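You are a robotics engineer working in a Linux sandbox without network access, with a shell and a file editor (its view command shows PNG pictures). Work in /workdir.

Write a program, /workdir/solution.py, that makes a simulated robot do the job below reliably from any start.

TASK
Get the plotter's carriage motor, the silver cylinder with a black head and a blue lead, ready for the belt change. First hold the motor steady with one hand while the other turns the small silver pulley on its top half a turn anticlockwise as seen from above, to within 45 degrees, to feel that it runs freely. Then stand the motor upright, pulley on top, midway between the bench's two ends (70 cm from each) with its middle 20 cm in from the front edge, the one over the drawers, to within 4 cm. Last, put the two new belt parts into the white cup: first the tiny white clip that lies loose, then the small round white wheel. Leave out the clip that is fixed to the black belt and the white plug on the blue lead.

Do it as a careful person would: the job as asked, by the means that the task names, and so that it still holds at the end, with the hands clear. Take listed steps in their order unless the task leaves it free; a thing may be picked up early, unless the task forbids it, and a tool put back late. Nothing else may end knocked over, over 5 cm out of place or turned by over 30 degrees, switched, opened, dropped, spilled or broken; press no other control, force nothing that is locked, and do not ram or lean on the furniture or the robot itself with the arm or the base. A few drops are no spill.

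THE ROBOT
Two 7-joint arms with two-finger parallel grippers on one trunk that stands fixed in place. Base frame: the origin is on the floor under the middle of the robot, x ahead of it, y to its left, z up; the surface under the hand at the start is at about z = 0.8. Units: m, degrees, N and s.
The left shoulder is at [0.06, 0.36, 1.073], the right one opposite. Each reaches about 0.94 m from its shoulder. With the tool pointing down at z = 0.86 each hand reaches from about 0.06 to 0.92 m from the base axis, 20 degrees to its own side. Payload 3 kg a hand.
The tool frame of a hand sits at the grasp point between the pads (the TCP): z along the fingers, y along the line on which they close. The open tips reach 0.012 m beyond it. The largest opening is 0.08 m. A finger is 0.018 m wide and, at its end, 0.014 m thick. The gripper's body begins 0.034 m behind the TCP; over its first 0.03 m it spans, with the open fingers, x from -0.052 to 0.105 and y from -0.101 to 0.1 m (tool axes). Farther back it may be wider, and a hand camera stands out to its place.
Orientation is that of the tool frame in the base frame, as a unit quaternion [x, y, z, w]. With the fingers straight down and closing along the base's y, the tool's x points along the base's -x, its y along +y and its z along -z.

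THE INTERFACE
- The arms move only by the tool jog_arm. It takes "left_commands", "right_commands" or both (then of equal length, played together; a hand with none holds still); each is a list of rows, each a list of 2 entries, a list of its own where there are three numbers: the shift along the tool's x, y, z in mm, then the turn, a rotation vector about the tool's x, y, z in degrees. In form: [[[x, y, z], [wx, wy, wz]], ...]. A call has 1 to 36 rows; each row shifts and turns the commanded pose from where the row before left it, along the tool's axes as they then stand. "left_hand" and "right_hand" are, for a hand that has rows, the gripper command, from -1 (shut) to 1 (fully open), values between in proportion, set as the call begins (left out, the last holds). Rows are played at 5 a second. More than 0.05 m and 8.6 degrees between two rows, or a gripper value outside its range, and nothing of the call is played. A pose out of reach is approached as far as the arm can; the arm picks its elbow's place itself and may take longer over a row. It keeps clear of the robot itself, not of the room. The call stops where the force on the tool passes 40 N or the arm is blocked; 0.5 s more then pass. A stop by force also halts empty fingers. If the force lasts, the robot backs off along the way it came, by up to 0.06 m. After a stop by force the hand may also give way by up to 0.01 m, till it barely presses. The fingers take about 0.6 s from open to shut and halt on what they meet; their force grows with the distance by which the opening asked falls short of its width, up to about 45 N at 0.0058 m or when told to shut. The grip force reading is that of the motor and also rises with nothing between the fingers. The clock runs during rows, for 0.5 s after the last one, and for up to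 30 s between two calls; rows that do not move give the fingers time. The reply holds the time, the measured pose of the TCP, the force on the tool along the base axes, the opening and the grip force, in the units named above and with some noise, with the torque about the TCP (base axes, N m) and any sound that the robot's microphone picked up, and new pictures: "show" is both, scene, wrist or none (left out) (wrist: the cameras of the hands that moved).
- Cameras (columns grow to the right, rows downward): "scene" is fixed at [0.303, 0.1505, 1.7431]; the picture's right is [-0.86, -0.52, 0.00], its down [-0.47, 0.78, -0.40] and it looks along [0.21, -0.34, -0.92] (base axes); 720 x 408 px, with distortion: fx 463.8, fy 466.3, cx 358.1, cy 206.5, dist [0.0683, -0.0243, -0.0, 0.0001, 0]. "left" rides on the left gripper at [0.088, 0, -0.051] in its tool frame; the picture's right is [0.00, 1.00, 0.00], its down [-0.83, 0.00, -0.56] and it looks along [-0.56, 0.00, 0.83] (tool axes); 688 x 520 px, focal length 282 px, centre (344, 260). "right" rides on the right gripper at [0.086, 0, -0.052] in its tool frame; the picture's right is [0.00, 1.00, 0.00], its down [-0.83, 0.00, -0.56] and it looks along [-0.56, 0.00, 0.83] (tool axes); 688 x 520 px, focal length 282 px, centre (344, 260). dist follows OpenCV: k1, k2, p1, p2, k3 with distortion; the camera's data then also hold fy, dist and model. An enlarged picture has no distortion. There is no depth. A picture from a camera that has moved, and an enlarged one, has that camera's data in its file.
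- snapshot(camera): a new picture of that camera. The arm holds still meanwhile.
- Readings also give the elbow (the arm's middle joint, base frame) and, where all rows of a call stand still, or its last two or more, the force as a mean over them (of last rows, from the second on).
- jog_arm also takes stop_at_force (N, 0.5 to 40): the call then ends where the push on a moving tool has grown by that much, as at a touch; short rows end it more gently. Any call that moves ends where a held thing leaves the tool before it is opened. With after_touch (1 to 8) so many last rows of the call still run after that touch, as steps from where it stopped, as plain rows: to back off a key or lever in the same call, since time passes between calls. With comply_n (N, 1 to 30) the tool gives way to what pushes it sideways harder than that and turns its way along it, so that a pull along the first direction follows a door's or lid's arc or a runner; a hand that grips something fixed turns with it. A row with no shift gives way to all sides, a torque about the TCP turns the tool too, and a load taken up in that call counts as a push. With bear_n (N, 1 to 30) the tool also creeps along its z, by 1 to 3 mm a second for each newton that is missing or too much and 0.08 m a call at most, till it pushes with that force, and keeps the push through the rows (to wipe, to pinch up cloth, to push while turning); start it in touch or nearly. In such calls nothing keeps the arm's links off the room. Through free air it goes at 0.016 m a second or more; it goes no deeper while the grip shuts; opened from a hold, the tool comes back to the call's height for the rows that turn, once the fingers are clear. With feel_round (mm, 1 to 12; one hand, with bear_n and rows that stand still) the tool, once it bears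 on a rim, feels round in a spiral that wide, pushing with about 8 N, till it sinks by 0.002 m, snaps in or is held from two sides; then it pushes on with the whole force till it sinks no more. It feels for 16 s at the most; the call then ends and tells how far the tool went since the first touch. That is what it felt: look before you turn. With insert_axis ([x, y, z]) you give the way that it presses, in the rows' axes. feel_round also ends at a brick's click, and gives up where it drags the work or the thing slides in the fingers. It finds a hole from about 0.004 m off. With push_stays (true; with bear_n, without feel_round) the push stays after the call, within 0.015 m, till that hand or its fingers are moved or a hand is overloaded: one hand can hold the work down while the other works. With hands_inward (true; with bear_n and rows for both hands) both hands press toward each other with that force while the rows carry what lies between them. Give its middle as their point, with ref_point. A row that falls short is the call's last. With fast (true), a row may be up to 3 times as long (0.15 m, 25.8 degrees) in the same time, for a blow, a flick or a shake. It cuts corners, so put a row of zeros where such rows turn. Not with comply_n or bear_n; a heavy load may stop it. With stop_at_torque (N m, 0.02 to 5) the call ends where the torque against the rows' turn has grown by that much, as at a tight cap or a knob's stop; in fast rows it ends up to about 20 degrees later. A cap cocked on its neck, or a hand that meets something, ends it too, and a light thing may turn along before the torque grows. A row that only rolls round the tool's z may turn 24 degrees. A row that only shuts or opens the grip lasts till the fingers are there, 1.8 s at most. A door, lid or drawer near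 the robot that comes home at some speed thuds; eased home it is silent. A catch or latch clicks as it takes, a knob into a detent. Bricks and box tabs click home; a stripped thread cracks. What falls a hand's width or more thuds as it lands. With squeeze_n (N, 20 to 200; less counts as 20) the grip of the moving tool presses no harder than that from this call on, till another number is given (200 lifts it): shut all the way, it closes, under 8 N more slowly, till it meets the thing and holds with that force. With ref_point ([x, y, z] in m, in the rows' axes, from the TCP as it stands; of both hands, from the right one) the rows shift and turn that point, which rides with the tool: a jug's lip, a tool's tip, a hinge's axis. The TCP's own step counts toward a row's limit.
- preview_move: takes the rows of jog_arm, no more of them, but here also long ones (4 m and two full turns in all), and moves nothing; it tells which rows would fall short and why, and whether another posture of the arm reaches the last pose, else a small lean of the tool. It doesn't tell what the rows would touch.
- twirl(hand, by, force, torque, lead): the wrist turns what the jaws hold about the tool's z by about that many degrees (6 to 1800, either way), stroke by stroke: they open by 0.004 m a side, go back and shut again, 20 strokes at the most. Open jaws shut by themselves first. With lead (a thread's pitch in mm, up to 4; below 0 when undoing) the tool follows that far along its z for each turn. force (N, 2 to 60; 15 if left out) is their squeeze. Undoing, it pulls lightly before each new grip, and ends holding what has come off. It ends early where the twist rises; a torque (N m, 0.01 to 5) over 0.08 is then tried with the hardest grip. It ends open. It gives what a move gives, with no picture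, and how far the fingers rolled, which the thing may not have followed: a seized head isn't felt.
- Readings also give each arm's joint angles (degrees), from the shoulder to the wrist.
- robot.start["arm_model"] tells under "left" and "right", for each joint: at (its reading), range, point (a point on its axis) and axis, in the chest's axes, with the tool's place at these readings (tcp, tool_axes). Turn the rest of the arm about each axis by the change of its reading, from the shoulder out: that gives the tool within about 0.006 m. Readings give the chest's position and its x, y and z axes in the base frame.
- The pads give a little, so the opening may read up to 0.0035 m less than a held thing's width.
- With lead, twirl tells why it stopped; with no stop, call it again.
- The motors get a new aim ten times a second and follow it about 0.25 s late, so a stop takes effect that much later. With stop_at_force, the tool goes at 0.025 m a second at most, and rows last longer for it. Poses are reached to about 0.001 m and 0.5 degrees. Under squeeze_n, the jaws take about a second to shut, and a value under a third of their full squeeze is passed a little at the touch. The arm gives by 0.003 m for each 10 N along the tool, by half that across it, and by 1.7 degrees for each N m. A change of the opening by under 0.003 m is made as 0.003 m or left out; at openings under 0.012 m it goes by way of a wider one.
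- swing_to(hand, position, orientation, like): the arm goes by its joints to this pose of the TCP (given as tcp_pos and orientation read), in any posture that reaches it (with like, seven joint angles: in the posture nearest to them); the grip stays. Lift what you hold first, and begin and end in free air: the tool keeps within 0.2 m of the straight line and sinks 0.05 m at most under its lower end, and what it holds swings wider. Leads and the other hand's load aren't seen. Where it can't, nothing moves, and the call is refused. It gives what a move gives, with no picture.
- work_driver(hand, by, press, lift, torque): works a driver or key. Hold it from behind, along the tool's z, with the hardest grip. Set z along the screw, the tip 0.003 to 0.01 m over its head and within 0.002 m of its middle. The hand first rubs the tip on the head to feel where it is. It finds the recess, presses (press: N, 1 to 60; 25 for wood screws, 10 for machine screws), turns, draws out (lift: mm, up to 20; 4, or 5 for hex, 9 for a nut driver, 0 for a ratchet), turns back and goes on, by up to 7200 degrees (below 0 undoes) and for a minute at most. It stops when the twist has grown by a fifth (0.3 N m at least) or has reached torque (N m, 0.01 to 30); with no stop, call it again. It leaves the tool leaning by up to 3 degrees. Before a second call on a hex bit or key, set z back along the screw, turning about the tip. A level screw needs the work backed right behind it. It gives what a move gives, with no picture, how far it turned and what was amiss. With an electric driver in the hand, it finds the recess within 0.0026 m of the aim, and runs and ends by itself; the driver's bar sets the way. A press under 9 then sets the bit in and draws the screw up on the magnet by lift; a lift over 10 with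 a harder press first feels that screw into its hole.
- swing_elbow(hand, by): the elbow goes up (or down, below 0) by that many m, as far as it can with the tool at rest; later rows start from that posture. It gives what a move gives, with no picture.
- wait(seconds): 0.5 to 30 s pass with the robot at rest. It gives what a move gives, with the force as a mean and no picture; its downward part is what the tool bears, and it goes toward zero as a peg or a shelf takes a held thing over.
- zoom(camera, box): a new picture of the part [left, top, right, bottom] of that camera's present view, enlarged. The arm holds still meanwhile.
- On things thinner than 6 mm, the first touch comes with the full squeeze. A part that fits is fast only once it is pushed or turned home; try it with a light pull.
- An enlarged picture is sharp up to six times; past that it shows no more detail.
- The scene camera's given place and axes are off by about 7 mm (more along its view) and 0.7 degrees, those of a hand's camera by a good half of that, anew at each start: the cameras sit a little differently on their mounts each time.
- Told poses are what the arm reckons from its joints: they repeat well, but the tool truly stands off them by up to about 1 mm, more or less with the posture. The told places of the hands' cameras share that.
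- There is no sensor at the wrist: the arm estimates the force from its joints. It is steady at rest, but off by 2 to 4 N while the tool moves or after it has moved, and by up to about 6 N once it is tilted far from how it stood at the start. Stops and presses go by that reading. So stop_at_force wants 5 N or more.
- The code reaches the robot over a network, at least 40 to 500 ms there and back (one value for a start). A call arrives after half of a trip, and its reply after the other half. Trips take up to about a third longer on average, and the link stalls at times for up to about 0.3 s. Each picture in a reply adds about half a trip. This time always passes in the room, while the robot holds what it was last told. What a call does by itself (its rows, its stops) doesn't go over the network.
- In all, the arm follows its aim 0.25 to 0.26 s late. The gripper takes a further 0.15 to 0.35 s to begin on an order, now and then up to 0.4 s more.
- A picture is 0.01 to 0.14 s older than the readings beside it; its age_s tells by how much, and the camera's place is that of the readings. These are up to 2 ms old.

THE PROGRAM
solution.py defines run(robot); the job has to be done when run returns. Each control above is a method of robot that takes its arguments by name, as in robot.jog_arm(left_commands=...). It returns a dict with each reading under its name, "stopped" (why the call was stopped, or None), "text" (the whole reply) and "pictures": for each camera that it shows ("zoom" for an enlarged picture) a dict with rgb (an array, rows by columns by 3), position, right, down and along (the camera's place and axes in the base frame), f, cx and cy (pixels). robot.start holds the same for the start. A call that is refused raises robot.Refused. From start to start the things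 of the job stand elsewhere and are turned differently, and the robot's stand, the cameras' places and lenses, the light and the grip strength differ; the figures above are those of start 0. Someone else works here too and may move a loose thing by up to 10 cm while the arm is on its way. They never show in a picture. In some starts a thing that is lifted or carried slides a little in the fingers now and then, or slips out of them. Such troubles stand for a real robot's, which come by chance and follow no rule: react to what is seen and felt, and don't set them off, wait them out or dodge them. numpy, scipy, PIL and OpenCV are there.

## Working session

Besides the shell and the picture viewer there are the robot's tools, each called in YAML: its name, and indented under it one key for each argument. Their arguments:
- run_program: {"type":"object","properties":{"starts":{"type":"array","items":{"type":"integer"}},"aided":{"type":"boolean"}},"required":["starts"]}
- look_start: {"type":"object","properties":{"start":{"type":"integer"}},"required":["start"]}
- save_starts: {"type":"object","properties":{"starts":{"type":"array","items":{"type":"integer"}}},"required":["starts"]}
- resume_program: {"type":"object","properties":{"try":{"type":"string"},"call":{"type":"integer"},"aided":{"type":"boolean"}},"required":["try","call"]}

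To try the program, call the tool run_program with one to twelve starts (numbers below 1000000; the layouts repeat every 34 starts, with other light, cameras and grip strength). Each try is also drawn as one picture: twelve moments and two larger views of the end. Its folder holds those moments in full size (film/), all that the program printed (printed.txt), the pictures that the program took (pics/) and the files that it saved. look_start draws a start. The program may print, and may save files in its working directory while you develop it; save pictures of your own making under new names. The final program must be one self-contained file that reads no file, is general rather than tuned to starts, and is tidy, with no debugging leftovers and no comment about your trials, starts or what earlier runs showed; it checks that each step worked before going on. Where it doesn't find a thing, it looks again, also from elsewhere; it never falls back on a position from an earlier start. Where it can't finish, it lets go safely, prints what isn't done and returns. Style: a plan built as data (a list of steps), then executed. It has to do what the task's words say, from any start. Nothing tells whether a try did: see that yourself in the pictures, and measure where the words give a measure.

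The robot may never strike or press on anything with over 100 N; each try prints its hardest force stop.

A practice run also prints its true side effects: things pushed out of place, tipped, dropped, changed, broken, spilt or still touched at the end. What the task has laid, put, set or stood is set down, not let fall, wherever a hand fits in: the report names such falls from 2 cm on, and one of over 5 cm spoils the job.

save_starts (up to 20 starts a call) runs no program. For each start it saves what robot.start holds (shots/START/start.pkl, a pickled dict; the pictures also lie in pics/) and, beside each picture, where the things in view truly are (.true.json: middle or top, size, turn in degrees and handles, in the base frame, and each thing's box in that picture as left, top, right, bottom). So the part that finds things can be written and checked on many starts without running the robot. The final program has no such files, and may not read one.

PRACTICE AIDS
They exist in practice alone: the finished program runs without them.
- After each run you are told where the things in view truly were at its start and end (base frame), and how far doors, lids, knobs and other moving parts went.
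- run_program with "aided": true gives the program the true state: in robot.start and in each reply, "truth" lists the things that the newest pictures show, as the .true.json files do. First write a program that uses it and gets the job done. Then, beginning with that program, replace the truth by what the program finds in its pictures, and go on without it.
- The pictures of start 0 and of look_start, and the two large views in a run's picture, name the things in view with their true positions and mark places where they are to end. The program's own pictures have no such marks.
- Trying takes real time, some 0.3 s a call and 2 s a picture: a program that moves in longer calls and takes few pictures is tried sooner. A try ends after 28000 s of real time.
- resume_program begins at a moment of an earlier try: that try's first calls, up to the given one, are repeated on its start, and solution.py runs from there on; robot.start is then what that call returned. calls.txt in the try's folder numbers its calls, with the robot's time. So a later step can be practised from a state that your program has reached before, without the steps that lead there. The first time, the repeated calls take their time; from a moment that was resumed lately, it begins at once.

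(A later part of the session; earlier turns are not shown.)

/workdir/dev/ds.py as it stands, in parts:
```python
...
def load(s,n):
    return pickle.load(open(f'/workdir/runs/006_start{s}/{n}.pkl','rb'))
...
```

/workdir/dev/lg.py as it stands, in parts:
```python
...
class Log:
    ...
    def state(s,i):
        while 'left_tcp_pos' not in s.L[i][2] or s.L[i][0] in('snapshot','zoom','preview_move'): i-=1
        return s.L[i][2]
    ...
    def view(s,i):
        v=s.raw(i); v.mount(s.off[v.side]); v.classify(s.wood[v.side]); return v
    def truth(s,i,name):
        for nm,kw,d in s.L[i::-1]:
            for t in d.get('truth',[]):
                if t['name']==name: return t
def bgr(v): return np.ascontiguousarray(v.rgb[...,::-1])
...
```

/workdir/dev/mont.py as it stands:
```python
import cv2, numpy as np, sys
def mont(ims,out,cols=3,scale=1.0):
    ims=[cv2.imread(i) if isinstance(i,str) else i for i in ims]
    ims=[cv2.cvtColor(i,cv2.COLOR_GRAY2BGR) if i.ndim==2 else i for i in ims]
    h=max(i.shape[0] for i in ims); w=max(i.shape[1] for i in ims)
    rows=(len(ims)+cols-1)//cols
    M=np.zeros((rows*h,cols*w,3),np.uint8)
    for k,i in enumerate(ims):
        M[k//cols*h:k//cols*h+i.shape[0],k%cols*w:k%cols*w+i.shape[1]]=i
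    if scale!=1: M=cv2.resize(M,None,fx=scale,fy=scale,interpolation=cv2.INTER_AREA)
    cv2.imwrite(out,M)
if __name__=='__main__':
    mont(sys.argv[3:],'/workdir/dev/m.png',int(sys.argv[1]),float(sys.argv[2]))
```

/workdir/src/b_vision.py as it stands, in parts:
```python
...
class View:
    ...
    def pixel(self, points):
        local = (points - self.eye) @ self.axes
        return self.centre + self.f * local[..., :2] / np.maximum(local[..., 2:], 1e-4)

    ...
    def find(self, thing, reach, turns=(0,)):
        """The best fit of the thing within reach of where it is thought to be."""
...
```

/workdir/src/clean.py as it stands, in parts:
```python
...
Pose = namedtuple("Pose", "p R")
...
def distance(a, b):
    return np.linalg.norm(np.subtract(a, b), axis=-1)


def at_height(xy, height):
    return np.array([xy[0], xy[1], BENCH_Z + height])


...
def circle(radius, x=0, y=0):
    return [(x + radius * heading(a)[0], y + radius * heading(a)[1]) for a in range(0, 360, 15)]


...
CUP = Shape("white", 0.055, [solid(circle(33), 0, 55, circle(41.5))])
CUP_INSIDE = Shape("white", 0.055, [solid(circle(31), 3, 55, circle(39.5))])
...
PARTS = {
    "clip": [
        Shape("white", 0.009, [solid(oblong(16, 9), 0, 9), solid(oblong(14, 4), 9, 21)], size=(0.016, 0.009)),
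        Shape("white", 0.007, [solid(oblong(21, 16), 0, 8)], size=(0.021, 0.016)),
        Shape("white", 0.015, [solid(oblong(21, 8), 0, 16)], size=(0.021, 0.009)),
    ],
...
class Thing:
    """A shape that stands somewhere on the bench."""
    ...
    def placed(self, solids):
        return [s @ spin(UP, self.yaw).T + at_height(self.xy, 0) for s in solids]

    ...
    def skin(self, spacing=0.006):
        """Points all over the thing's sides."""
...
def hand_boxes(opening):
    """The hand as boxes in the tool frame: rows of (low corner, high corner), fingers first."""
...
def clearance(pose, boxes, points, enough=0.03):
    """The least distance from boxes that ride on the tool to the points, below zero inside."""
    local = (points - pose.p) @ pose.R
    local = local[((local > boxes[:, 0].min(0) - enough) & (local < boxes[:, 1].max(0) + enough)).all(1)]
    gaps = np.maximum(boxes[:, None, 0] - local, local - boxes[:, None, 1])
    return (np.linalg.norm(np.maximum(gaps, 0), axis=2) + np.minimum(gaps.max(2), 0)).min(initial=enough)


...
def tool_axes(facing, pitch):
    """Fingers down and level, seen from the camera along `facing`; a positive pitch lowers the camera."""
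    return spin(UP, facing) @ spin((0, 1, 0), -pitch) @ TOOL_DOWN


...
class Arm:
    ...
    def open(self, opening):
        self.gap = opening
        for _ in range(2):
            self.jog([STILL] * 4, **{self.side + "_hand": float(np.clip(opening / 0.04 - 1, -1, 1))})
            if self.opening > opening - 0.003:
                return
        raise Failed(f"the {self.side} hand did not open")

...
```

```bash
cd /workdir/runs; awk -F'[[ ]' '$2>=200 && $2<=252' 008_start16/log.txt | cut -c1-420; cd ../dev; python3 - <<'E'
from lg import *
g=Log('008_start16')
for i in range(200,252):
    nm,kw,d=g.L[i]
    st=g.state(i)
    print(i,nm,kw.get('camera',''),np.round(st['left_tcp_pos'],3),np.round(st['right_tcp_pos'],3),st['left_width'])
E
```

```text
[200 352s]    TRUTH spare idler pulley [0.515, 0.181, 0.85] -143.0 9 moved 401
[201 354s]    TRUTH spare idler pulley [0.54, 0.269, 0.807] -131.0 0 moved 101
[201 354s] STOP stopped in row 9 (left hand): the held thing left the tool; the commanded pose is now the measured one
[201 354s] carry RAISED Failed('stopped in row 9 (left hand): the held thing left the tool; the commanded pose is now the measured one')
[201 354s] let_go RAISED Failed('stopped in row 9 (left hand): the held thing left the tool; the commanded pose is now the measured one')
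[204 358s] find _ T(0.4179,-0.2067,0,s0.57) 0.1300 (0) -> T(0.4199,-0.2067,0,s0.96) 
[204 358s] locate _ cup _ T(0.4179,-0.2067,0,s0.57) -> T(0.4199,-0.2067,0,s0.96) 
[209 361s]   preview: right hand would fall short: row 3 (row 3: the arm would meet the other arm; short by 0.048 m and 9.0 degrees; no clear posture reaches the last pose from here; it does with the tool turned by [9.0, 1
[210 361s]   preview: right hand would fall short: row 3 (row 3: the arm would meet the other arm; short by 0.052 m and 10.0 degrees; no clear posture reaches the last pose from here; it does with the tool turned by [30.0,
[211 361s]   preview: right hand would fall short: row 3 (row 3: the arm would meet the other arm; short by 0.047 m and 6.0 degrees; no clear posture reaches the last pose from here)
[212 361s]   preview: right hand would fall short: row 4, 5 (row 4: the arm would meet the other arm; short by 0.03 m and 13.0 degrees; no clear posture reaches the last pose from here)
[213 361s]   preview: right hand would fall short: row 4, 5 (row 4: the arm would meet the other arm; short by 0.047 m and 16.0 degrees; no clear posture reaches the last pose from here)
[214 361s]   preview: right hand would fall short: row 3 (row 3: the arm would meet the other arm; short by 0.054 m and 12.0 degrees; no clear posture reaches the last pose from here; it does with the tool turned by [24.0,
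[215 361s]   preview: right hand would fall short: row 4, 5 (row 4: the arm would meet the other arm; short by 0.022 m and 9.0 degrees; no clear posture reaches the last pose from here)
[216 361s]   preview: right hand would fall short: row 3 (row 3: the arm would meet the other arm; short by 0.057 m and 13.0 degrees; no clear posture reaches the last pose from here; it does with the tool turned by [24.0,
[217 361s]   preview: right hand would fall short: row 4, 5 (row 4: the arm would meet the other arm; short by 0.034 m and 12.0 degrees; no clear posture reaches the last pose from here)
[218 368s] open right 0.0800 -> None at P(0.484,-0.206,0.997,f0,p-20) w 0.0799 F [-0.9, 0.4, 2.0]
[230 382s] survey _ -> None bench [0.2939 0.0153] blobs [0.62  0.007]x1 [0.662 0.17 ]x3 [ 0.499 -0.525]x3 [ 0.801 -0.209]x2 [0.647 0.093]x2 [ 0.769 -0.607]x2 [0.662 0.127]x1 [0.647 0.054]x1 [0.542 0.272]x1
[233 389s] as_part ([0.5451 0.2652],141.3402,[0.0315 0.024 ],0.0000,0.0000,0.0006,1) wheel T(0.4995,0.0170,664,s0.82) -> None 
[234 389s] as_part ([0.6622 0.1681],92.1211,[0.0182 0.0122],10.6079,6.8799,0.0371,1) wheel T(0.4995,0.0170,664,s0.82) -> None 
[235 389s]   preview: right hand would fall short: row 1 (row 1: the arm would meet the other arm; short by 0.01 m and 0.0 degrees; no clear posture reaches the last pose from here; it does with the tool turned by [9.0, 12
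[236 389s]   preview: right hand would fall short: row 1 (row 1: the arm would meet the other arm; short by 0.012 m and 1.0 degrees; no clear posture reaches the last pose from here; it does with the tool turned by [9.0, 1
[237 389s]   preview: right hand would fall short: row 2, 3, 4, 5, 6 (row 2: the arm is stretched; short by 0.024 m and 26.0 degrees; no clear posture reaches the last pose from here)
[238 389s]   preview: right hand would fall short: row 1 (row 1: the arm would meet the other arm; short by 0.008 m and 1.0 degrees; no clear posture reaches the last pose from here; it does with the tool turned by [13.0, 
[239 389s]   preview: right hand would fall short: row 1 (row 1: the arm would meet the other arm; short by 0.011 m and 1.0 degrees; no clear posture reaches the last pose from here; it does with the tool turned by [2.0, 1
[240 389s]   preview: right hand would fall short: row 2, 3, 4, 5, 6 (row 2: the arm is stretched; short by 0.014 m and 13.0 degrees; no clear posture reaches the last pose from here)
[241 389s]   preview: right hand would fall short: row 1 (row 1: the arm would meet the other arm; short by 0.011 m and 2.0 degrees; no clear posture reaches the last pose from here; it does with the tool turned by [13.0, 
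[242 389s]   preview: right hand would fall short: row 2, 3, 4, 5, 6, 7 (row 2: the arm is stretched; short by 0.016 m and 19.0 degrees; no clear posture reaches the last pose from here)
[243 389s]   preview: right hand would fall short: row 1 (row 1: the arm would meet the other arm; short by 0.012 m and 2.0 degrees; no clear posture reaches the last pose from here; it does with the tool turned by [3.0, 1
[244 389s]   preview: right hand would fall short: row 2, 3, 4, 5, 6, 7 (row 2: the arm is stretched; short by 0.007 m and 8.0 degrees; no clear posture reaches the last pose from here)
[245 389s]   preview: right hand would fall short: row 2, 3, 4, 5, 6 (row 2: the arm is stretched; short by 0.026 m and 23.0 degrees; no clear posture reaches the last pose from here)
[246 389s]   preview: right hand would fall short: row 2, 3, 4, 5, 6 (row 2: the arm is stretched; short by 0.018 m and 16.0 degrees; no clear posture reaches the last pose from here)
[250 398s] as_part ([ 0.8006 -0.2115],7.6961,[0.023  0.0213],125.6211,0.0000,0.3306,1) wheel T(0.4995,0.0170,664,s0.82) -> T(0.8006,-0.2115,8,s0.38) 
[250 398s] locate_part _ wheel -> (T(0.8006,-0.2115,8,s0.38),<376>) 
[251 398s]   preview: right hand would fall short: row 3, 4 (row 3: the arm is stretched; short by 0.007 m and 19.0 degrees; another posture of the arm reaches the last pose)
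200 jog_arm  [0.514 0.181 0.863] [ 0.35  -0.55   1.149] 0.015
201 jog_arm  [0.544 0.301 0.859] [ 0.35  -0.55   1.149] 0.0008
202 preview_move  [0.544 0.301 0.859] [ 0.35  -0.55   1.149] 0.0008
203 jog_arm  [0.544 0.301 0.859] [ 0.482 -0.207  0.998] 0.0004
204 snapshot right [0.544 0.301 0.859] [ 0.482 -0.207  0.998] 0.0004
205 preview_move  [0.544 0.301 0.859] [ 0.482 -0.207  0.998] 0.0004
206 jog_arm  [0.544 0.301 0.859] [ 0.484 -0.206  0.996] 0.0004
207 snapshot right [0.544 0.301 0.859] [ 0.484 -0.206  0.996] 0.0004
208 zoom right [0.544 0.301 0.859] [ 0.484 -0.206  0.996] 0.0004
209 preview_move  [0.544 0.301 0.859] [ 0.484 -0.206  0.996] 0.0004
210 preview_move  [0.544 0.301 0.859] [ 0.484 -0.206  0.996] 0.0004
211 preview_move  [0.544 0.301 0.859] [ 0.484 -0.206  0.996] 0.0004
212 preview_move  [0.544 0.301 0.859] [ 0.484 -0.206  0.996] 0.0004
213 preview_move  [0.544 0.301 0.859] [ 0.484 -0.206  0.996] 0.0004
214 preview_move  [0.544 0.301 0.859] [ 0.484 -0.206  0.996] 0.0004
215 preview_move  [0.544 0.301 0.859] [ 0.484 -0.206  0.996] 0.0004
216 preview_move  [0.544 0.301 0.859] [ 0.484 -0.206  0.996] 0.0004
217 preview_move  [0.544 0.301 0.859] [ 0.484 -0.206  0.996] 0.0004
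218 jog_arm  [0.544 0.301 0.859] [ 0.484 -0.206  0.997] 0.0004
219 preview_move  [0.544 0.301 0.859] [ 0.484 -0.206  0.997] 0.0004
220 jog_arm  [0.544 0.301 0.859] [ 0.343 -0.4    1.18 ] 0.0004
221 snapshot right [0.544 0.301 0.859] [ 0.343 -0.4    1.18 ] 0.0004
222 preview_move  [0.544 0.301 0.859] [ 0.343 -0.4    1.18 ] 0.0004
223 jog_arm  [0.544 0.301 0.859] [ 0.361 -0.13   1.069] 0.0004
224 snapshot right [0.544 0.301 0.859] [ 0.361 -0.13   1.069] 0.0004
225 preview_move  [0.544 0.301 0.859] [ 0.361 -0.13   1.069] 0.0004
226 jog_arm  [0.544 0.301 0.859] [ 0.632 -0.27   1.09 ] 0.0004
227 snapshot right [0.544 0.301 0.859] [ 0.632 -0.27   1.09 ] 0.0004
228 preview_move  [0.544 0.301 0.859] [ 0.632 -0.27   1.09 ] 0.0004
229 jog_arm  [0.544 0.301 0.859] [0.631 0.018 1.09 ] 0.0004
230 snapshot right [0.544 0.301 0.859] [0.631 0.018 1.09 ] 0.0004
231 preview_move  [0.544 0.301 0.859] [0.631 0.018 1.09 ] 0.0004
232 jog_arm  [0.544 0.301 0.859] [0.674 0.107 0.992] 0.0004
233 snapshot right [0.544 0.301 0.859] [0.674 0.107 0.992] 0.0004
234 zoom right [0.544 0.301 0.859] [0.674 0.107 0.992] 0.0004
235 preview_move  [0.544 0.301 0.859] [0.674 0.107 0.992] 0.0004
236 preview_move  [0.544 0.301 0.859] [0.674 0.107 0.992] 0.0004
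237 preview_move  [0.544 0.301 0.859] [0.674 0.107 0.992] 0.0004
238 preview_move  [0.544 0.301 0.859] [0.674 0.107 0.992] 0.0004
239 preview_move  [0.544 0.301 0.859] [0.674 0.107 0.992] 0.0004
240 preview_move  [0.544 0.301 0.859] [0.674 0.107 0.992] 0.0004
241 preview_move  [0.544 0.301 0.859] [0.674 0.107 0.992] 0.0004
242 preview_move  [0.544 0.301 0.859] [0.674 0.107 0.992] 0.0004
243 preview_move  [0.544 0.301 0.859] [0.674 0.107 0.992] 0.0004
244 preview_move  [0.544 0.301 0.859] [0.674 0.107 0.992] 0.0004
245 preview_move  [0.544 0.301 0.859] [0.674 0.107 0.992] 0.0004
246 preview_move  [0.544 0.301 0.859] [0.674 0.107 0.992] 0.0004
247 preview_move  [0.544 0.301 0.859] [0.674 0.107 0.992] 0.0004
248 jog_arm  [0.544 0.301 0.859] [ 0.768 -0.266  0.99 ] 0.0004
249 snapshot right [0.544 0.301 0.859] [ 0.768 -0.266  0.99 ] 0.0004
250 zoom right [0.544 0.301 0.859] [ 0.768 -0.266  0.99 ] 0.0004
251 preview_move  [0.544 0.301 0.859] [ 0.768 -0.266  0.99 ] 0.0004
```

```bash
cd /workdir/runs; grep -h "commanded pose now" 008_start16/log.txt | head -1; python3 - <<'E'
import pickle
L=pickle.load(open('/workdir/runs/008_start16/log.pkl','rb'))
print(L[75][2]['text'][:700]); print(L[198][2]['text'][:500])
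E
grep -n -E "TRUTH rinsing" -B6 -A3 008_start20/log.txt | cut -c1-200 | head -60; sed -n 52,61p 008_start9/log.txt | cut -c1-200;  sed -n 118,125p 008_start8/log.txt | cut -c1-200
```

```text
[75 144s] STOP stopped in row 3 (left hand): the force on the tool changed by as much as was asked; the commanded pose now li
clock: 144.2
left_tcp_pos: [0.4927, 0.0265, 0.8694]
left_orientation: [0.675, -0.42, 0.515, 0.321]
left_ft_force: [2.4, 2.4, -0.1]
left_torque: [0.27, -0.18, -0.23]
left_width: 0.0473
left_gripper_force: 32.8
left_joint angles: [0.6, 22.0, 26.7, 140.8, 137.7, 53.7, 5.7]
left_elbow: [0.2459, 0.3209, 1.3381]
right_tcp_pos: [0.3518, -0.5513, 1.1509]
right_orientation: [-0.003, 1.0, -0.001, 0.0]
right_ft_force: [-1.3, -0.2, -0.6]
right_torque: [0.04, -0.06, -0.11]
right_width: 0.0318
right_gripper_force: 0.1
right_joint angles: [-7.5, -41.3, -20.2, 142.2, -13.6, 77.6, -20.3]
right_elbow: [-0.093, -0.369, 1.362]
left joints allow a turn about the tool's z of: [220.0, -200.0]
chest position: [0.00
clock: 341.0
left_tcp_pos: [0.4179, -0.207, 0.8455]
left_orientation: [0.5, 0.866, -0.002, 0.001]
left_ft_force: [0.3, 2.1, 0.6]
left_torque: [-0.27, 0.02, 0.07]
left_width: 0.015
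left_gripper_force: 22.4
left_joint angles: [20.9, 48.0, 43.4, 96.9, -40.5, 51.7, 20.9]
left_elbow: [0.2969, 0.2091, 1.2401]
right_tcp_pos: [0.3502, -0.5492, 1.149]
right_orientation: [-0.001, 1.0, -0.001, 0.001]
right_ft_force: [-1.0, 0.4, 0.8]
right_torque: [0.06, -0.25, 0.06]
right_width: 0.012
right_gripper_force: 
219-[331 710s] find _ T(0.6285,-0.2899,0,s0.92) 0.1300 (0) -> T(0.6285,-0.2899,0,s0.92) 
220-[331 710s] locate _ cup _ T(0.6285,-0.2899,0,s0.92) -> T(0.6285,-0.2899,0,s0.92) 
221-[338 716s] as_part ([ 0.6763 -0.5188],96.3402,[0.016 0.005],0.0000,0.0000,0.2632,1) clip T(0.5858,-0.0309,17,s0.80) -> None 
222-[339 716s] as_part ([ 0.6918 -0.3858],142.1250,[0.0163 0.0093],0.0000,0.0000,0.0000,1) clip T(0.5858,-0.0309,17,s0.80) -> T(0.6918,-0.3858,142,s0.96) 
223-[339 716s] locate_part _ clip -> (T(0.6918,-0.3858,142,s0.96),<55>) 
224-[341 722s] open right 0.0270 -> None at P(0.683,-0.450,0.992,f-100,p-20) w 0.0268 F [0.8, -1.1, 1.1]
225:[344 728s]    TRUTH rinsing cup [0.573, -0.341, 0.828] -150.0 0 moved 79
226:[345 728s]    TRUTH rinsing cup [0.568, -0.345, 0.828] -150.0 0 moved 6
227-[346 728s] find _ T(0.6918,-0.3858,142,s0.96) 0.0140 -> T(0.6938,-0.3868,142,s0.81) 
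228-[347 733s] creep right P(0.694,-0.387,0.818,f-38,p0) -> False at P(0.693,-0.387,0.819,f-38,p-0) w 0.0268 F [-1.7, -2.2, 2.6]
229-[349 737s]    TRUTH spare belt clip [0.694, -0.388, 0.811] -127.0 0 moved 2
[125 196s] find _ T(0.5670,-0.2450,0,s0.95) 0.1300 (0) -> T(0.5670,-0.2440,0,s0.96) 
[125 196s] locate _ cup _ T(0.5670,-0.2450,0,s0.95) -> T(0.5670,-0.2440,0,s0.96) 
[128 197s] find _ T(0.5670,-0.2440,0,s0.96) 0.1300 (0) -> T(0.5680,-0.2450,0,s0.95) 
[128 197s] locate _ cup _ T(0.5670,-0.2440,0,s0.96) -> T(0.5680,-0.2450,0,s0.95) 
[136 202s] as_part ([ 0.4602 -0.3595],110.5560,[0.0159 0.0092],1.6319,0.0000,0.0058,1) clip T(0.4875,-0.0340,-2,s0.76) -> T(0.4602,-0.3595,111,s0.98) 
[136 202s] locate_part _ clip -> (T(0.4602,-0.3595,111,s0.98),[]) 
[138 207s] open right 0.0270 -> None at P(0.523,-0.359,0.991,f0,p-20) w 0.0270 F [-1.4, 0.3, 0.1]
[141 211s] open right 0.0270 -> None at P(0.461,-0.359,1.000,f-70,p-0) w 0.0270 F [-0.3, 0.4, 0.2]
[142 213s] open left 0.0800 -> None at P(0.351,0.551,1.149,f0,p0) w 0.0800 F [1.0, 0.1, 0.2]
[142 213s] let_go _ -> None 
[203 307s]   preview: right hand would fall short: row 1, 2, 3, 4, 5, 6 (row 1: joint 1 at its end (1 is at the shoulder); short by 0.003 m and 6.0 degrees; another posture of the arm reaches the last
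[204 307s]   preview: right hand would fall short: row 1, 2, 3 (row 1: joint 1, 7 at its end (1 is at the shoulder); short by 0.09 m and 31.0 degrees; another posture of the arm reaches the last pose)
[205 307s]   preview: right hand would fall short: row 1, 2, 3 (row 1: joint 1, 7 at its end (1 is at the shoulder); short by 0.04 m and 20.0 degrees; another posture of the arm reaches the last pose)
[206 307s]   preview: right hand would fall short: row 1, 2, 3 (row 1: joint 1, 7 at its end (1 is at the shoulder); short by 0.036 m and 9.0 degrees; another posture of the arm reaches the last pose)
[210 321s] open left 0.0420 -> None at P(0.350,0.550,1.151,f-0,p-0) w 0.0418 F [-0.6, -0.6, -0.3]
[213 327s] open right 0.0420 -> None at P(0.351,-0.548,1.152,f0,p0) w 0.0420 F [-0.4, -0.3, 1.0]
[214 329s] open left 0.0420 -> None at P(0.552,0.119,1.000,f-90,p-0) w 0.0418 F [-0.7, -0.1, 0.8]
[214 329s] let_go _ -> None 
```

```bash
cd /workdir/dev; python3 - <<'E'
from lg import *
ims=[]
for run,i,cup,mot in (('008_start9',140,(0.568,-0.245),(0.4875,-0.034,-2)),('008_start8',212,None,None),('008_start5',138,None,None),('008_start14',149,None,None)):
    g=Log(run)
    while g.L[i][0]!='snapshot': i-=1
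    v=g.view(i); im=bgr(v)
    t=g.truth(i,'rinsing cup'); m=g.truth(i,'carriage motor'); print(t['centre'],m['centre'],m['yaw'],v.tool.p)
    for p in v.pixel(Thing(CUP,np.array(t['centre'][:2])).placed(CUP.solids)[0][1]): cv2.circle(im,tuple(int(x) for x in np.clip(p,-999,9999)),2,(0,0,255),-1)
    ims+= [im, cv2.cvtColor((np.where(v.free,v.looks['thing'],0.3)*255).astype(np.uint8),8)]
mont(ims,'m.png',4,0.6)
E
grep -h "commanded pose now" ../runs/008_start16/calls.txt | head -2; python3 -c "
import pickle
L=pickle.load(open('/workdir/runs/008_start16/log.pkl','rb'))
print(L[75][2]['stopped']); print(L[198][2]['stopped']); print(L[75][2]['text'][700:])"
```

```text
[0.567, -0.244, 0.828] [0.502, -0.045, 0.859] -91.0 [ 0.4605 -0.3593  1.0002]
[0.523, -0.304, 0.828] [0.56, -0.035, 0.859] -103.0 [0.5525 0.1205 1.0009]
[0.66, -0.26, 0.828] [0.548, -0.041, 0.859] -90.0 [ 0.6608 -0.268   0.8242]
[0.738, -0.18, 0.828] [0.55, 0.01, 0.859] -97.0 [ 0.7345 -0.1861  0.8257]
stopped in row 3 (left hand): the force on the tool changed by as much as was asked; the commanded pose now lies on the row's line, as far along as the tool got
stopped in row 10 (left hand): the force on the tool changed by as much as was asked; the commanded pose now lies on the row's line, as far along as the tool got
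01, -0.0, 1.0731]
chest axes: [[1.0, 0.0, 0.0], [0.0, 1.0, 0.0], [0.0, 0.0, 1.0]]
stopped in row 3 (left hand): the force on the tool changed by as much as was asked; the commanded pose now lies on the row's line, as far along as the tool got
```

View /workdir/dev/m.png

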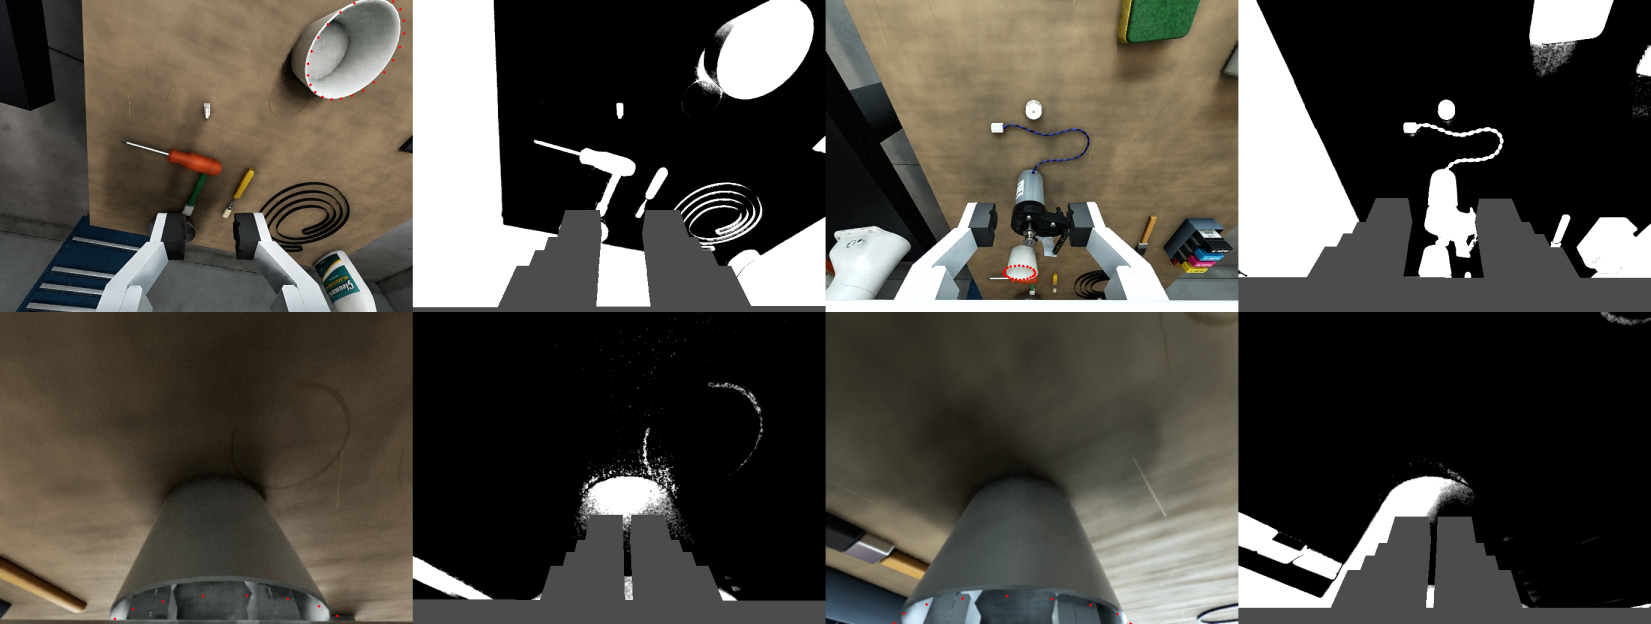

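```bash
cd /workdir/runs; ls 008_start2; for s in 2 6 12 16 20; do echo "== $s"; grep -n -E "left the tool" -B4 008_start$s/log.txt | grep -E "TRUTH|STOP" | cut -c1-150; done; cat 008_start6/printed.txt
```

```text
calls.txt
film
film.png
log.pkl
log.txt
pics
printed.txt
solution.py
== 2
90-[182 293s] STOP stopped in row 11 (right hand): the force on the tool changed by as much as was asked; the commanded pose now 
92-[183 301s]    TRUTH spare idler pulley [0.609, 0.164, 0.843] 27.0 5 moved 416
93-[184 302s]    TRUTH spare idler pulley [0.605, 0.175, 0.807] 31.0 0 moved 38
94:[184 302s] STOP stopped in row 3 (right hand): the held thing left the tool; the commanded pose is now the measured one
129-[261 403s]    TRUTH spare idler pulley [0.466, 0.063, 0.807] 22.0 0 moved 178
130:[261 403s] STOP stopped in row 24 (right hand): the held thing left the tool; the commanded pose is now the measured one
180-[326 522s]    TRUTH spare idler pulley [0.633, -0.251, 0.832] 18.0 8 moved 45
181-[326 522s] STOP stopped in row 11 (right hand): the force on the tool changed by as much as was asked; the commanded pose now 
183-[327 529s]    TRUTH spare idler pulley [0.482, 0.034, 0.807] 19.0 0 moved 323
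184:[327 529s] STOP stopped in row 29 (right hand): the held thing left the tool; the commanded pose is now the measured one
== 6
129-[279 407s]    TRUTH spare idler pulley [0.426, -0.089, 0.807] 161.0 0 moved 368
130:[279 407s] STOP stopped in row 29 (right hand): the held thing left the tool; the commanded pose is now the measured one
== 12
121-[219 341s]    TRUTH spare idler pulley [0.574, -0.314, 0.832] -157.0 11 moved 41
122-[219 341s] STOP stopped in row 11 (right hand): the force on the tool changed by as much as was asked; the commanded pose now 
124-[220 343s]    TRUTH spare idler pulley [0.567, -0.221, 0.807] -178.0 0 moved 97
125:[220 343s] STOP stopped in row 8 (right hand): the held thing left the tool; the commanded pose is now the measured one
== 16
98-[200 352s]    TRUTH spare idler pulley [0.515, 0.181, 0.85] -143.0 9 moved 401
99-[201 354s]    TRUTH spare idler pulley [0.54, 0.269, 0.807] -131.0 0 moved 101
100:[201 354s] STOP stopped in row 9 (left hand): the held thing left the tool; the commanded pose is now the measured one
269-[461 710s] STOP stopped in row 11 (left hand): the force on the tool changed by as much as was asked; the commanded pose now l
272-[463 719s]    TRUTH spare idler pulley [0.49, 0.095, 0.807] -153.0 0 moved 352
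273:[463 719s] STOP stopped in row 31 (left hand): the held thing left the tool; the commanded pose is now the measured one
== 20
256-[388 808s]    TRUTH spare idler pulley [0.479, -0.07, 0.807] 154.0 0 moved 339
257:[388 808s] STOP stopped in row 25 (right hand): the held thing left the tool; the commanded pose is now the measured one
put the wheel into the cup: the cup was not found
put the wheel into the cup: stopped in row 29 (right hand): the held thing left the tool; the commanded pose is now the measured one
put the wheel into the cup: the wheel did not go down into the cup
The job is done.
clock 504 calls 356 real 1296
```

```bash
cd /workdir/runs; grep -h "as_part" 00[678]*/log.txt | grep -v "> None" | sed -E 's/.*as_part \(\[[^]]*\],[^,]*,//' | sed -E 's/ T\([^)]*\) ->//' | awk '{print}' | sort -k3 | uniq | awk 'BEGIN{FS="s0."}{print $2, $0}' | sort | head -30 | cut -c1-150
```

```text
34)  [0.0228 0.0209],128.2267,0.0000,0.3334,1) wheel T(0.8006,-0.2075,158,s0.34) 
34)  [0.0229 0.0209],127.5550,0.0000,0.3296,1) wheel T(0.7992,-0.2077,144,s0.34) 
37)  [0.0231 0.0117],204.8275,0.0000,0.3851,1) wheel T(0.5301,-0.0257,45,s0.37) 
38)  [0.023  0.0213],125.6211,0.0000,0.3306,1) wheel T(0.8006,-0.2115,8,s0.38) 
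43)  [0.024  0.0218],125.1903,0.0000,0.3515,1) wheel T(0.8003,-0.2082,158,s0.43) 
64)  [0.0214 0.0144],17.3614,1.7390,0.0921,1) wheel T(0.4965,0.0902,180,s0.64) 
64)  [0.0234 0.0172],19.0292,1.8734,0.0433,1) wheel T(0.6588,0.1718,90,s0.64) 
66)  [0.0242 0.0108],5.4880,0.3430,0.0219,1) wheel T(0.6544,0.1726,90,s0.66) 
70)  [0.0226 0.0161],13.7293,5.4925,0.0486,1) wheel T(0.5294,0.0774,14,s0.70) 
75)  [0.022  0.0141],14.9800,2.2196,0.0508,1) wheel T(0.4848,0.0701,18,s0.75) 
76)  [0.026  0.0251],0.0000,0.0000,0.0153,1) wheel T(0.5604,0.3350,63,s0.76) 
76)  [0.0262 0.0248],0.0000,0.0000,0.0000,1) wheel T(0.6047,0.1759,90,s0.76) 
85)  [0.0246 0.0235],8.7580,19.3151,0.0713,1) wheel T(0.5471,0.1198,163,s0.85) 
89)  [0.0234 0.0231],0.0000,0.0000,0.0000,1) wheel T(0.5376,0.1964,90,s0.89) 
89)  [0.0234 0.0231],0.0000,0.0000,0.0000,1) wheel T(0.5504,0.2577,90,s0.89) 
89)  [0.0234 0.0231],0.0000,0.0000,0.0000,1) wheel T(0.5513,0.2571,90,s0.89) 
89)  [0.0234 0.0231],0.0000,0.0000,0.0000,1) wheel T(0.5594,0.2771,90,s0.89) 
90)  [0.0236 0.0231],0.0000,0.0000,0.0000,1) wheel T(0.4257,-0.0880,90,s0.90) 
90)  [0.0236 0.0231],0.0000,0.0000,0.0000,1) wheel T(0.5609,0.3346,90,s0.90) 
91)  [0.0165 0.0097],0.0000,0.0000,0.0000,1) clip T(0.5810,-0.0834,98,s0.91) 
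91)  [0.0166 0.0096],0.0000,0.0000,0.0000,1) clip T(0.5779,-0.0837,99,s0.91) 
91)  [0.0166 0.0096],0.0000,0.0000,0.0000,1) clip T(0.5822,-0.0835,98,s0.91) 
91)  [0.0234 0.0234],0.0000,0.0000,0.0000,1) wheel T(0.4657,0.0616,90,s0.91) 
91)  [0.0234 0.0234],0.0000,0.0000,0.0000,1) wheel T(0.4781,-0.0721,90,s0.91) 
91)  [0.0234 0.0234],0.0000,0.0000,0.0000,1) wheel T(0.5501,0.1201,90,s0.91) 
91)  [0.0234 0.0234],0.0000,0.0000,0.0000,1) wheel T(0.5520,0.1190,90,s0.91) 
91)  [0.0234 0.0234],0.0000,0.0000,0.0000,1) wheel T(0.6049,0.1754,90,s0.91) 
91)  [0.0235 0.0233],0.0000,0.0000,0.0000,1) wheel T(0.4272,-0.0900,135,s0.91) 
91)  [0.0235 0.0233],0.0000,0.0000,0.0000,1) wheel T(0.5041,0.2920,135,s0.91) 
91)  [0.0235 0.0233],0.0000,0.0000,0.0000,1) wheel T(0.6121,0.2410,45,s0.91) 
```

```bash
cd /workdir/runs; grep -n "as_part" 00[678]*/log.txt | grep -v "> None" | grep -E "s0\.[0-7]" | sed -E 's/ T\([^)]*\) ->//' | cut -c1-190; cd ../dev;  python3 lg.py 4 0.55 rgb 008_start16:$(grep "as_part" ../runs/008_start16/log.txt | grep -v "> None" | grep -E "s0\.[0-7]" | sed -E 's/^\[([0-9]+) .*/\1/' | uniq | tr '\n' ',' | sed 's/,$//')
```

```text
008_start16/log.txt:67:[152 265s] as_part ([0.6544 0.1726],90.0000,[0.0242 0.0108],5.4880,0.3430,0.0219,1) wheel T(0.6544,0.1726,90,s0.66) 
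008_start16/log.txt:79:[177 299s] as_part ([0.5604 0.335 ],63.4350,[0.026  0.0251],0.0000,0.0000,0.0153,1) wheel T(0.5604,0.3350,63,s0.76) 
008_start16/log.txt:130:[250 398s] as_part ([ 0.8006 -0.2115],7.6961,[0.023  0.0213],125.6211,0.0000,0.3306,1) wheel T(0.8006,-0.2115,8,s0.38) 
008_start16/log.txt:177:[293 474s] as_part ([ 0.8003 -0.2082],158.1986,[0.024  0.0218],125.1903,0.0000,0.3515,1) wheel T(0.8003,-0.2082,158,s0.43) 
008_start16/log.txt:178:[297 476s] as_part ([ 0.8006 -0.2075],158.1986,[0.0228 0.0209],128.2267,0.0000,0.3334,1) wheel T(0.8006,-0.2075,158,s0.34) 
008_start16/log.txt:254:[444 673s] as_part ([0.6588 0.1718],90.0000,[0.0234 0.0172],19.0292,1.8734,0.0433,1) wheel T(0.6588,0.1718,90,s0.64) 
008_start16/log.txt:300:[512 767s] as_part ([ 0.7992 -0.2077],143.6732,[0.0229 0.0209],127.5550,0.0000,0.3296,1) wheel T(0.7992,-0.2077,144,s0.34) 
008_start18/log.txt:53:[132 218s] as_part ([ 0.7074 -0.0381],21.5410,[0.0159 0.009 ],0.0000,0.0000,0.0000,1) clip T(0.7074,-0.0381,22,s0.99) 
008_start18/log.txt:74:[164 266s] as_part ([0.5041 0.292 ],135.0000,[0.0235 0.0233],0.0000,0.0000,0.0000,1) wheel T(0.5041,0.2920,135,s0.91) 
008_start2/log.txt:121:[243 368s] as_part ([0.6046 0.176 ],90.0000,[0.0262 0.0248],0.0000,0.0000,0.0000,1) wheel T(0.6047,0.1759,90,s0.76) 
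008_start2/log.txt:122:[246 369s] as_part ([0.5294 0.0774],14.0362,[0.0226 0.0161],13.7293,5.4925,0.0486,1) wheel T(0.5294,0.0774,14,s0.70) 
008_start24/log.txt:232:[337 577s] as_part ([0.4848 0.0701],18.4349,[0.022  0.0141],14.9800,2.2196,0.0508,1) wheel T(0.4848,0.0701,18,s0.75) 
008_start6/log.txt:55:[132 196s] as_part ([ 0.5907 -0.409 ],99.4623,[0.0161 0.0092],0.1341,0.0000,0.0070,1) clip T(0.5907,-0.4090,99,s0.97) 
008_start6/log.txt:77:[164 238s] as_part ([0.5513 0.2571],90.0000,[0.0234 0.0231],0.0000,0.0000,0.0000,1) wheel T(0.5513,0.2571,90,s0.89) 
008_start6/log.txt:123:[265 375s] as_part ([0.5504 0.2577],90.0000,[0.0234 0.0231],0.0000,0.0000,0.0000,1) wheel T(0.5504,0.2577,90,s0.89) 
008_start6/log.txt:139:[292 420s] as_part ([ 0.5301 -0.0257],45.0000,[0.0231 0.0117],204.8275,0.0000,0.3851,1) wheel T(0.5301,-0.0257,45,s0.37) 
008_start6/log.txt:140:[292 420s] as_part ([ 0.426  -0.0879],90.0000,[0.0248 0.0242],0.0000,0.0000,0.0000,1) wheel T(0.4260,-0.0879,90,s0.91) 
008_start6/log.txt:144:[296 421s] as_part ([ 0.4257 -0.088 ],90.0000,[0.0236 0.0231],0.0000,0.0000,0.0000,1) wheel T(0.4257,-0.0880,90,s0.90) 
008_start6/log.txt:172:[327 468s] as_part ([ 0.4272 -0.09  ],135.0000,[0.0235 0.0233],0.0000,0.0000,0.0000,1) wheel T(0.4272,-0.0900,135,s0.91) 
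008_start8/log.txt:107:[193 307s] as_part ([0.4965 0.0902],180.0000,[0.0214 0.0144],17.3614,1.7390,0.0921,1) wheel T(0.4965,0.0902,180,s0.64) 
008_start9/log.txt:56:[136 202s] as_part ([ 0.4602 -0.3595],110.5560,[0.0159 0.0092],1.6319,0.0000,0.0058,1) clip T(0.4602,-0.3595,111,s0.98) 
008_start9/log.txt:64:[153 218s] as_part ([ 0.4593 -0.3575],110.5560,[0.016  0.0092],1.3258,0.0000,0.0052,1) clip T(0.4593,-0.3575,111,s0.97) 
008_start9/log.txt:72:[170 229s] as_part ([ 0.4595 -0.3576],110.5560,[0.0158 0.0092],1.3691,0.0000,0.0054,1) clip T(0.4595,-0.3576,111,s0.97) 
008_start9/log.txt:80:[187 243s] as_part ([ 0.4595 -0.3575],110.5560,[0.016  0.0093],1.0305,0.0000,0.0043,1) clip T(0.4595,-0.3575,111,s0.97) 
008_start9/log.txt:88:[204 256s] as_part ([ 0.4591 -0.3576],110.5560,[0.0158 0.0092],1.6607,0.0000,0.0064,1) clip T(0.4591,-0.3576,111,s0.96) 
008_start9/log.txt:96:[221 268s] as_part ([ 0.4594 -0.3577],110.5560,[0.0159 0.0092],1.3306,0.0000,0.0048,1) clip T(0.4594,-0.3577,111,s0.97) 
```

```bash
cd /workdir/runs; for d in 007_* 008_*; do echo -n "$d: "; grep -E " carry _ " $d/log.txt | grep -E "\[[0-9]+ P" | sed -E 's/.*carry _ ([a-z]+) \[([0-9]+) .* top ([0-9.]+).*/\1:\2:\3/' | uniq | head -7 | tr '\n' ' '; echo; done; cd ../dev; cat > q1.py <<'E'
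from lg import *
import glob,re
for run in sorted(glob.glob('/workdir/runs/008_*')):
    name=os.path.basename(run); g=None; done=set()
    for l in open(run+'/log.txt'):
        m=re.match(r'\[(\d+) \d+s\] find _ T\(([-\d.]+),([-\d.]+),([-\d]+),s([\d.]+)\) 0.0140 -> (.*)',l)
        if m:
            i=int(m[1]); xy=np.array([float(m[2]),float(m[3])]); g=g or Log(name)
            key=tuple(xy.round(2))
            if key in done: continue
            done.add(key)
            tr={k:np.array(g.truth(i,n)['centre'][:2]) for k,n in (('clip','spare belt clip'),('wheel','spare idler pulley'))}
            k=min(tr,key=lambda k:distance(tr[k],xy)); v=g.view(i); out=[]
            for look in ('white','thing'):
                f=v.find(Thing(PARTS[k][0]._replace(look=look),xy,float(m[4])),0.014)
                out.append(f'{look} s{f.score:.2f} d{1000*distance(f.xy,xy):.1f} e{1000*distance(f.xy,tr[k]):.1f}')
            print(name,i,k,f'pre-err {1000*distance(xy,tr[k]):.1f}',*out,sep=' | ')
E
python3 q1.py
```

```text
007_start0: right:10:0.887 right:34:0.887 
007_start1: right:11:0.886 right:28:0.892 
007_start3: right:10:0.884 right:9:0.883 right:10:0.885 right:9:0.883 right:10:0.885 right:9:0.884 right:10:0.884 
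007_start4: right:18:0.885 right:16:0.883 right:18:0.885 right:16:0.883 right:18:0.884 right:16:0.883 right:18:0.885 
008_start12: left:7:0.863 right:22:0.889 right:40:0.891 right:33:0.960 right:40:0.891 right:10:0.892 right:9:0.888 
008_start14: left:7:0.863 right:14:0.889 right:13:0.888 right:14:0.890 right:13:0.888 right:14:0.889 right:12:0.888 
008_start16: left:7:0.868 right:10:0.889 left:34:0.908 right:23:0.897 right:6:0.897 right:7:0.897 right:6:0.897 
008_start18: left:6:0.863 right:24:0.889 left:33:0.910 
008_start2: left:7:0.863 right:15:0.900 right:39:0.893 right:23:0.981 right:22:0.981 right:23:0.980 
008_start20: left:6:0.863 right:11:0.885 right:10:0.885 right:19:0.885 right:18:0.884 right:19:0.885 right:18:0.884 
008_start23: left:7:0.863 right:18:0.889 right:33:0.916 right:23:0.962 right:29:0.918 right:23:0.961 right:33:0.910 
008_start24: left:7:0.864 right:14:0.896 right:26:0.887 right:20:0.946 right:26:0.887 right:20:0.945 right:26:0.891 
008_start5: left:7:0.863 right:15:0.885 right:14:0.882 right:15:0.884 right:14:0.883 right:15:0.885 right:14:0.884 
008_start6: left:7:0.863 right:10:0.890 right:35:0.889 right:31:0.963 right:15:0.886 right:15:0.884 right:15:0.887 
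008_start8: left:6:0.862 right:21:0.890 right:28:0.913 right:25:0.961 
008_start9: left:6:0.862 
008_start12 | 139 | clip | pre-err 1.4 | white s0.81 d0.0 e1.4 | thing s0.75 d0.0 e1.4
008_start12 | 173 | wheel | pre-err 1.0 | white s0.74 d1.0 e0.4 | thing s0.76 d1.0 e0.4
008_start12 | 330 | wheel | pre-err 1.9 | white s0.92 d0.7 e1.3 | thing s0.94 d0.7 e1.3
008_start14 | 139 | clip | pre-err 1.6 | white s0.63 d4.7 e6.0 | thing s0.61 d4.7 e6.0
008_start14 | 172 | clip | pre-err 1.9 | white s0.65 d3.0 e3.6 | thing s0.65 d2.1 e2.7
008_start16 | 128 | clip | pre-err 2.7 | white s0.59 d1.0 e1.9 | thing s0.71 d1.1 e1.6
008_start16 | 160 | wheel | pre-err 63.6 | white s-0.00 d16.8 e73.7 | thing s0.00 d8.9 e72.3
008_start16 | 189 | wheel | pre-err 1.0 | white s0.88 d0.7 e0.4 | thing s0.89 d0.7 e0.4
008_start16 | 258 | clip | pre-err 379.6 | white s0.50 d8.9 e382.4 | thing s0.30 d8.4 e382.3
008_start16 | 452 | wheel | pre-err 1.6 | white s0.87 d0.7 e1.0 | thing s0.90 d0.7 e1.0
008_start18 | 139 | clip | pre-err 1.8 | white s0.43 d2.0 e1.7 | thing s0.61 d3.0 e1.7
008_start18 | 171 | wheel | pre-err 2.3 | white s0.93 d2.2 e1.3 | thing s0.90 d2.7 e1.7
008_start2 | 139 | clip | pre-err 1.3 | white s0.52 d3.2 e2.1 | thing s0.58 d1.1 e0.2
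008_start2 | 173 | wheel | pre-err 0.4 | white s0.95 d0.7 e1.0 | thing s0.95 d0.7 e1.0
008_start2 | 256 | wheel | pre-err 0.4 | white s0.95 d2.1 e1.6 | thing s0.94 d2.1 e1.6
008_start2 | 285 | wheel | pre-err 1.4 | white s0.91 d0.5 e1.4 | thing s0.92 d0.5 e1.4
008_start20 | 346 | clip | pre-err 3.2 | white s0.81 d2.2 e1.4 | thing s0.81 d2.2 e1.4
008_start20 | 383 | wheel | pre-err 2.9 | white s0.80 d2.5 e2.6 | thing s0.87 d2.5 e2.6
008_start20 | 412 | wheel | pre-err 2.3 | white s0.91 d1.4 e1.1 | thing s0.92 d1.4 e1.1
008_start23 | 126 | clip | pre-err 3.0 | white s0.52 d7.2 e4.5 | thing s0.51 d2.1 e1.8
008_start23 | 181 | wheel | pre-err 2.2 | white s0.87 d3.5 e2.3 | thing s0.81 d3.5 e2.3
008_start24 | 160 | clip | pre-err 2.9 | white s0.91 d2.2 e0.7 | thing s0.90 d2.2 e0.7
008_start24 | 190 | wheel | pre-err 2.9 | white s0.93 d1.1 e2.0 | thing s0.94 d1.1 e2.0
008_start24 | 345 | wheel | pre-err 2.6 | white s0.90 d1.4 e3.3 | thing s0.90 d1.4 e3.3
008_start5 | 128 | clip | pre-err 0.8 | white s0.71 d3.5 e3.4 | thing s0.69 d2.1 e2.8
008_start5 | 227 | clip | pre-err 1.0 | white s0.70 d2.5 e3.2 | thing s0.71 d2.5 e3.2
008_start6 | 139 | clip | pre-err 1.2 | white s0.76 d2.0 e1.6 | thing s0.72 d2.2 e2.4
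008_start6 | 173 | wheel | pre-err 0.7 | white s0.73 d2.1 e1.8 | thing s0.78 d2.1 e1.8
008_start6 | 303 | wheel | pre-err 1.0 | white s0.91 d1.1 e0.2 | thing s0.91 d1.1 e0.2
008_start8 | 139 | clip | pre-err 1.7 | white s0.83 d1.1 e1.9 | thing s0.78 d1.1 e1.9
008_start8 | 169 | wheel | pre-err 2.8 | white s0.94 d0.5 e2.3 | thing s0.92 d0.5 e2.3
```

```bash
cd /workdir/dev; cat > q2.py <<'E'
from lg import *
wall=Thing(CUP_INSIDE,np.zeros(2)).skin(0.002)
print(len(wall))
for w in (0.012,0.019,0.030):
    print('opening',w)
    for pitch in (0,-8,-15,-22,8,15):
        row=[]
        for aside in (0,0.004,0.008,0.012,0.016,0.02):
            s=-1 if pitch<=0 else 1
            for h in np.arange(0.016,0.07,0.001):
                pose=Pose(at_height((s*aside,0),h),tool_axes(0,pitch))
                if clearance(pose,hand_boxes(w),wall)>0.001: break
            row.append(round(h*1000))
        print('  ',pitch,row)
print(tool_axes(0,-15)[:,2])
E
python3 q2.py; cat p8.py | head -50
```

```text
2016
opening 0.012
   0 [25, 25, 31, 41, 42, 51]
   -8 [28, 28, 28, 30, 40, 55]
   -15 [31, 31, 31, 31, 39, 54]
   -22 [35, 35, 35, 35, 45, 58]
   8 [28, 28, 28, 30, 40, 55]
   15 [31, 31, 31, 31, 39, 54]
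opening 0.019
   0 [30, 37, 41, 45, 48, 64]
   -8 [38, 34, 40, 41, 46, 63]
   -15 [40, 33, 35, 40, 54, 66]
   -22 [45, 39, 35, 39, 58, 65]
   8 [38, 34, 40, 41, 46, 63]
   15 [40, 33, 35, 40, 54, 66]
opening 0.03
   0 [42, 47, 48, 55, 68, 68]
   -8 [43, 46, 47, 53, 67, 68]
   -15 [48, 45, 46, 60, 66, 67]
   -22 [51, 46, 50, 64, 66, 67]
   8 [43, 46, 47, 53, 67, 68]
   15 [48, 45, 46, 60, 66, 67]
[-0.2588  0.     -0.9659]
from lg import *
ims=[]
for s,i,vv,l,c,ins in pickle.load(open('cz.pkl','rb')):
    v=View.__new__(View); v.__dict__.update(vv); v.looks={k:x.astype(np.float32) for k,x in l.items()}
    cup=v.find(Thing(CUP,np.array(c['centre'][:2])),0.01)
    grid=Grid.around(cup.xy,0.035,0.0003); light=np.nan_to_num(v.sample('light',grid.points(0.01)))
    sharp=np.abs(light-cv2.medianBlur(light,5)*0-cv2.GaussianBlur(light,(0,0),3))
    gy,gx=np.gradient(light); sy,sx=np.gradient(cv2.GaussianBlur(light,(0,0),4)); g=np.hypot(gx-sx,gy-sy)
    m=distance(grid.xy,cup.xy)<0.026
    out=[]
    for thr in (0.02,0.03,0.045):
        e=((g>thr)&m).astype(np.uint8)
        n,lab,st,_=cv2.connectedComponentsWithStats(e); e=np.isin(lab,[k for k in range(1,n) if st[k,4]>25])
        pts=grid.xy[e].astype(np.float32)*1000
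        out.append((int(e.sum()*0.09),int(cv2.contourArea(cv2.convexHull(pts))) if len(pts) else 0))
        if thr==0.03: ims.append(np.dstack([g*2500,g*2500,e*255]).clip(0,255).astype(np.uint8))
    print(s,i,len(ins),((cup.xy-c['centre'][:2])*1000).round(0),round(cup.score,2),out,np.percentile(g[m],[50,99.5]).round(3))
mont(ims,'m.png',7,1)
```

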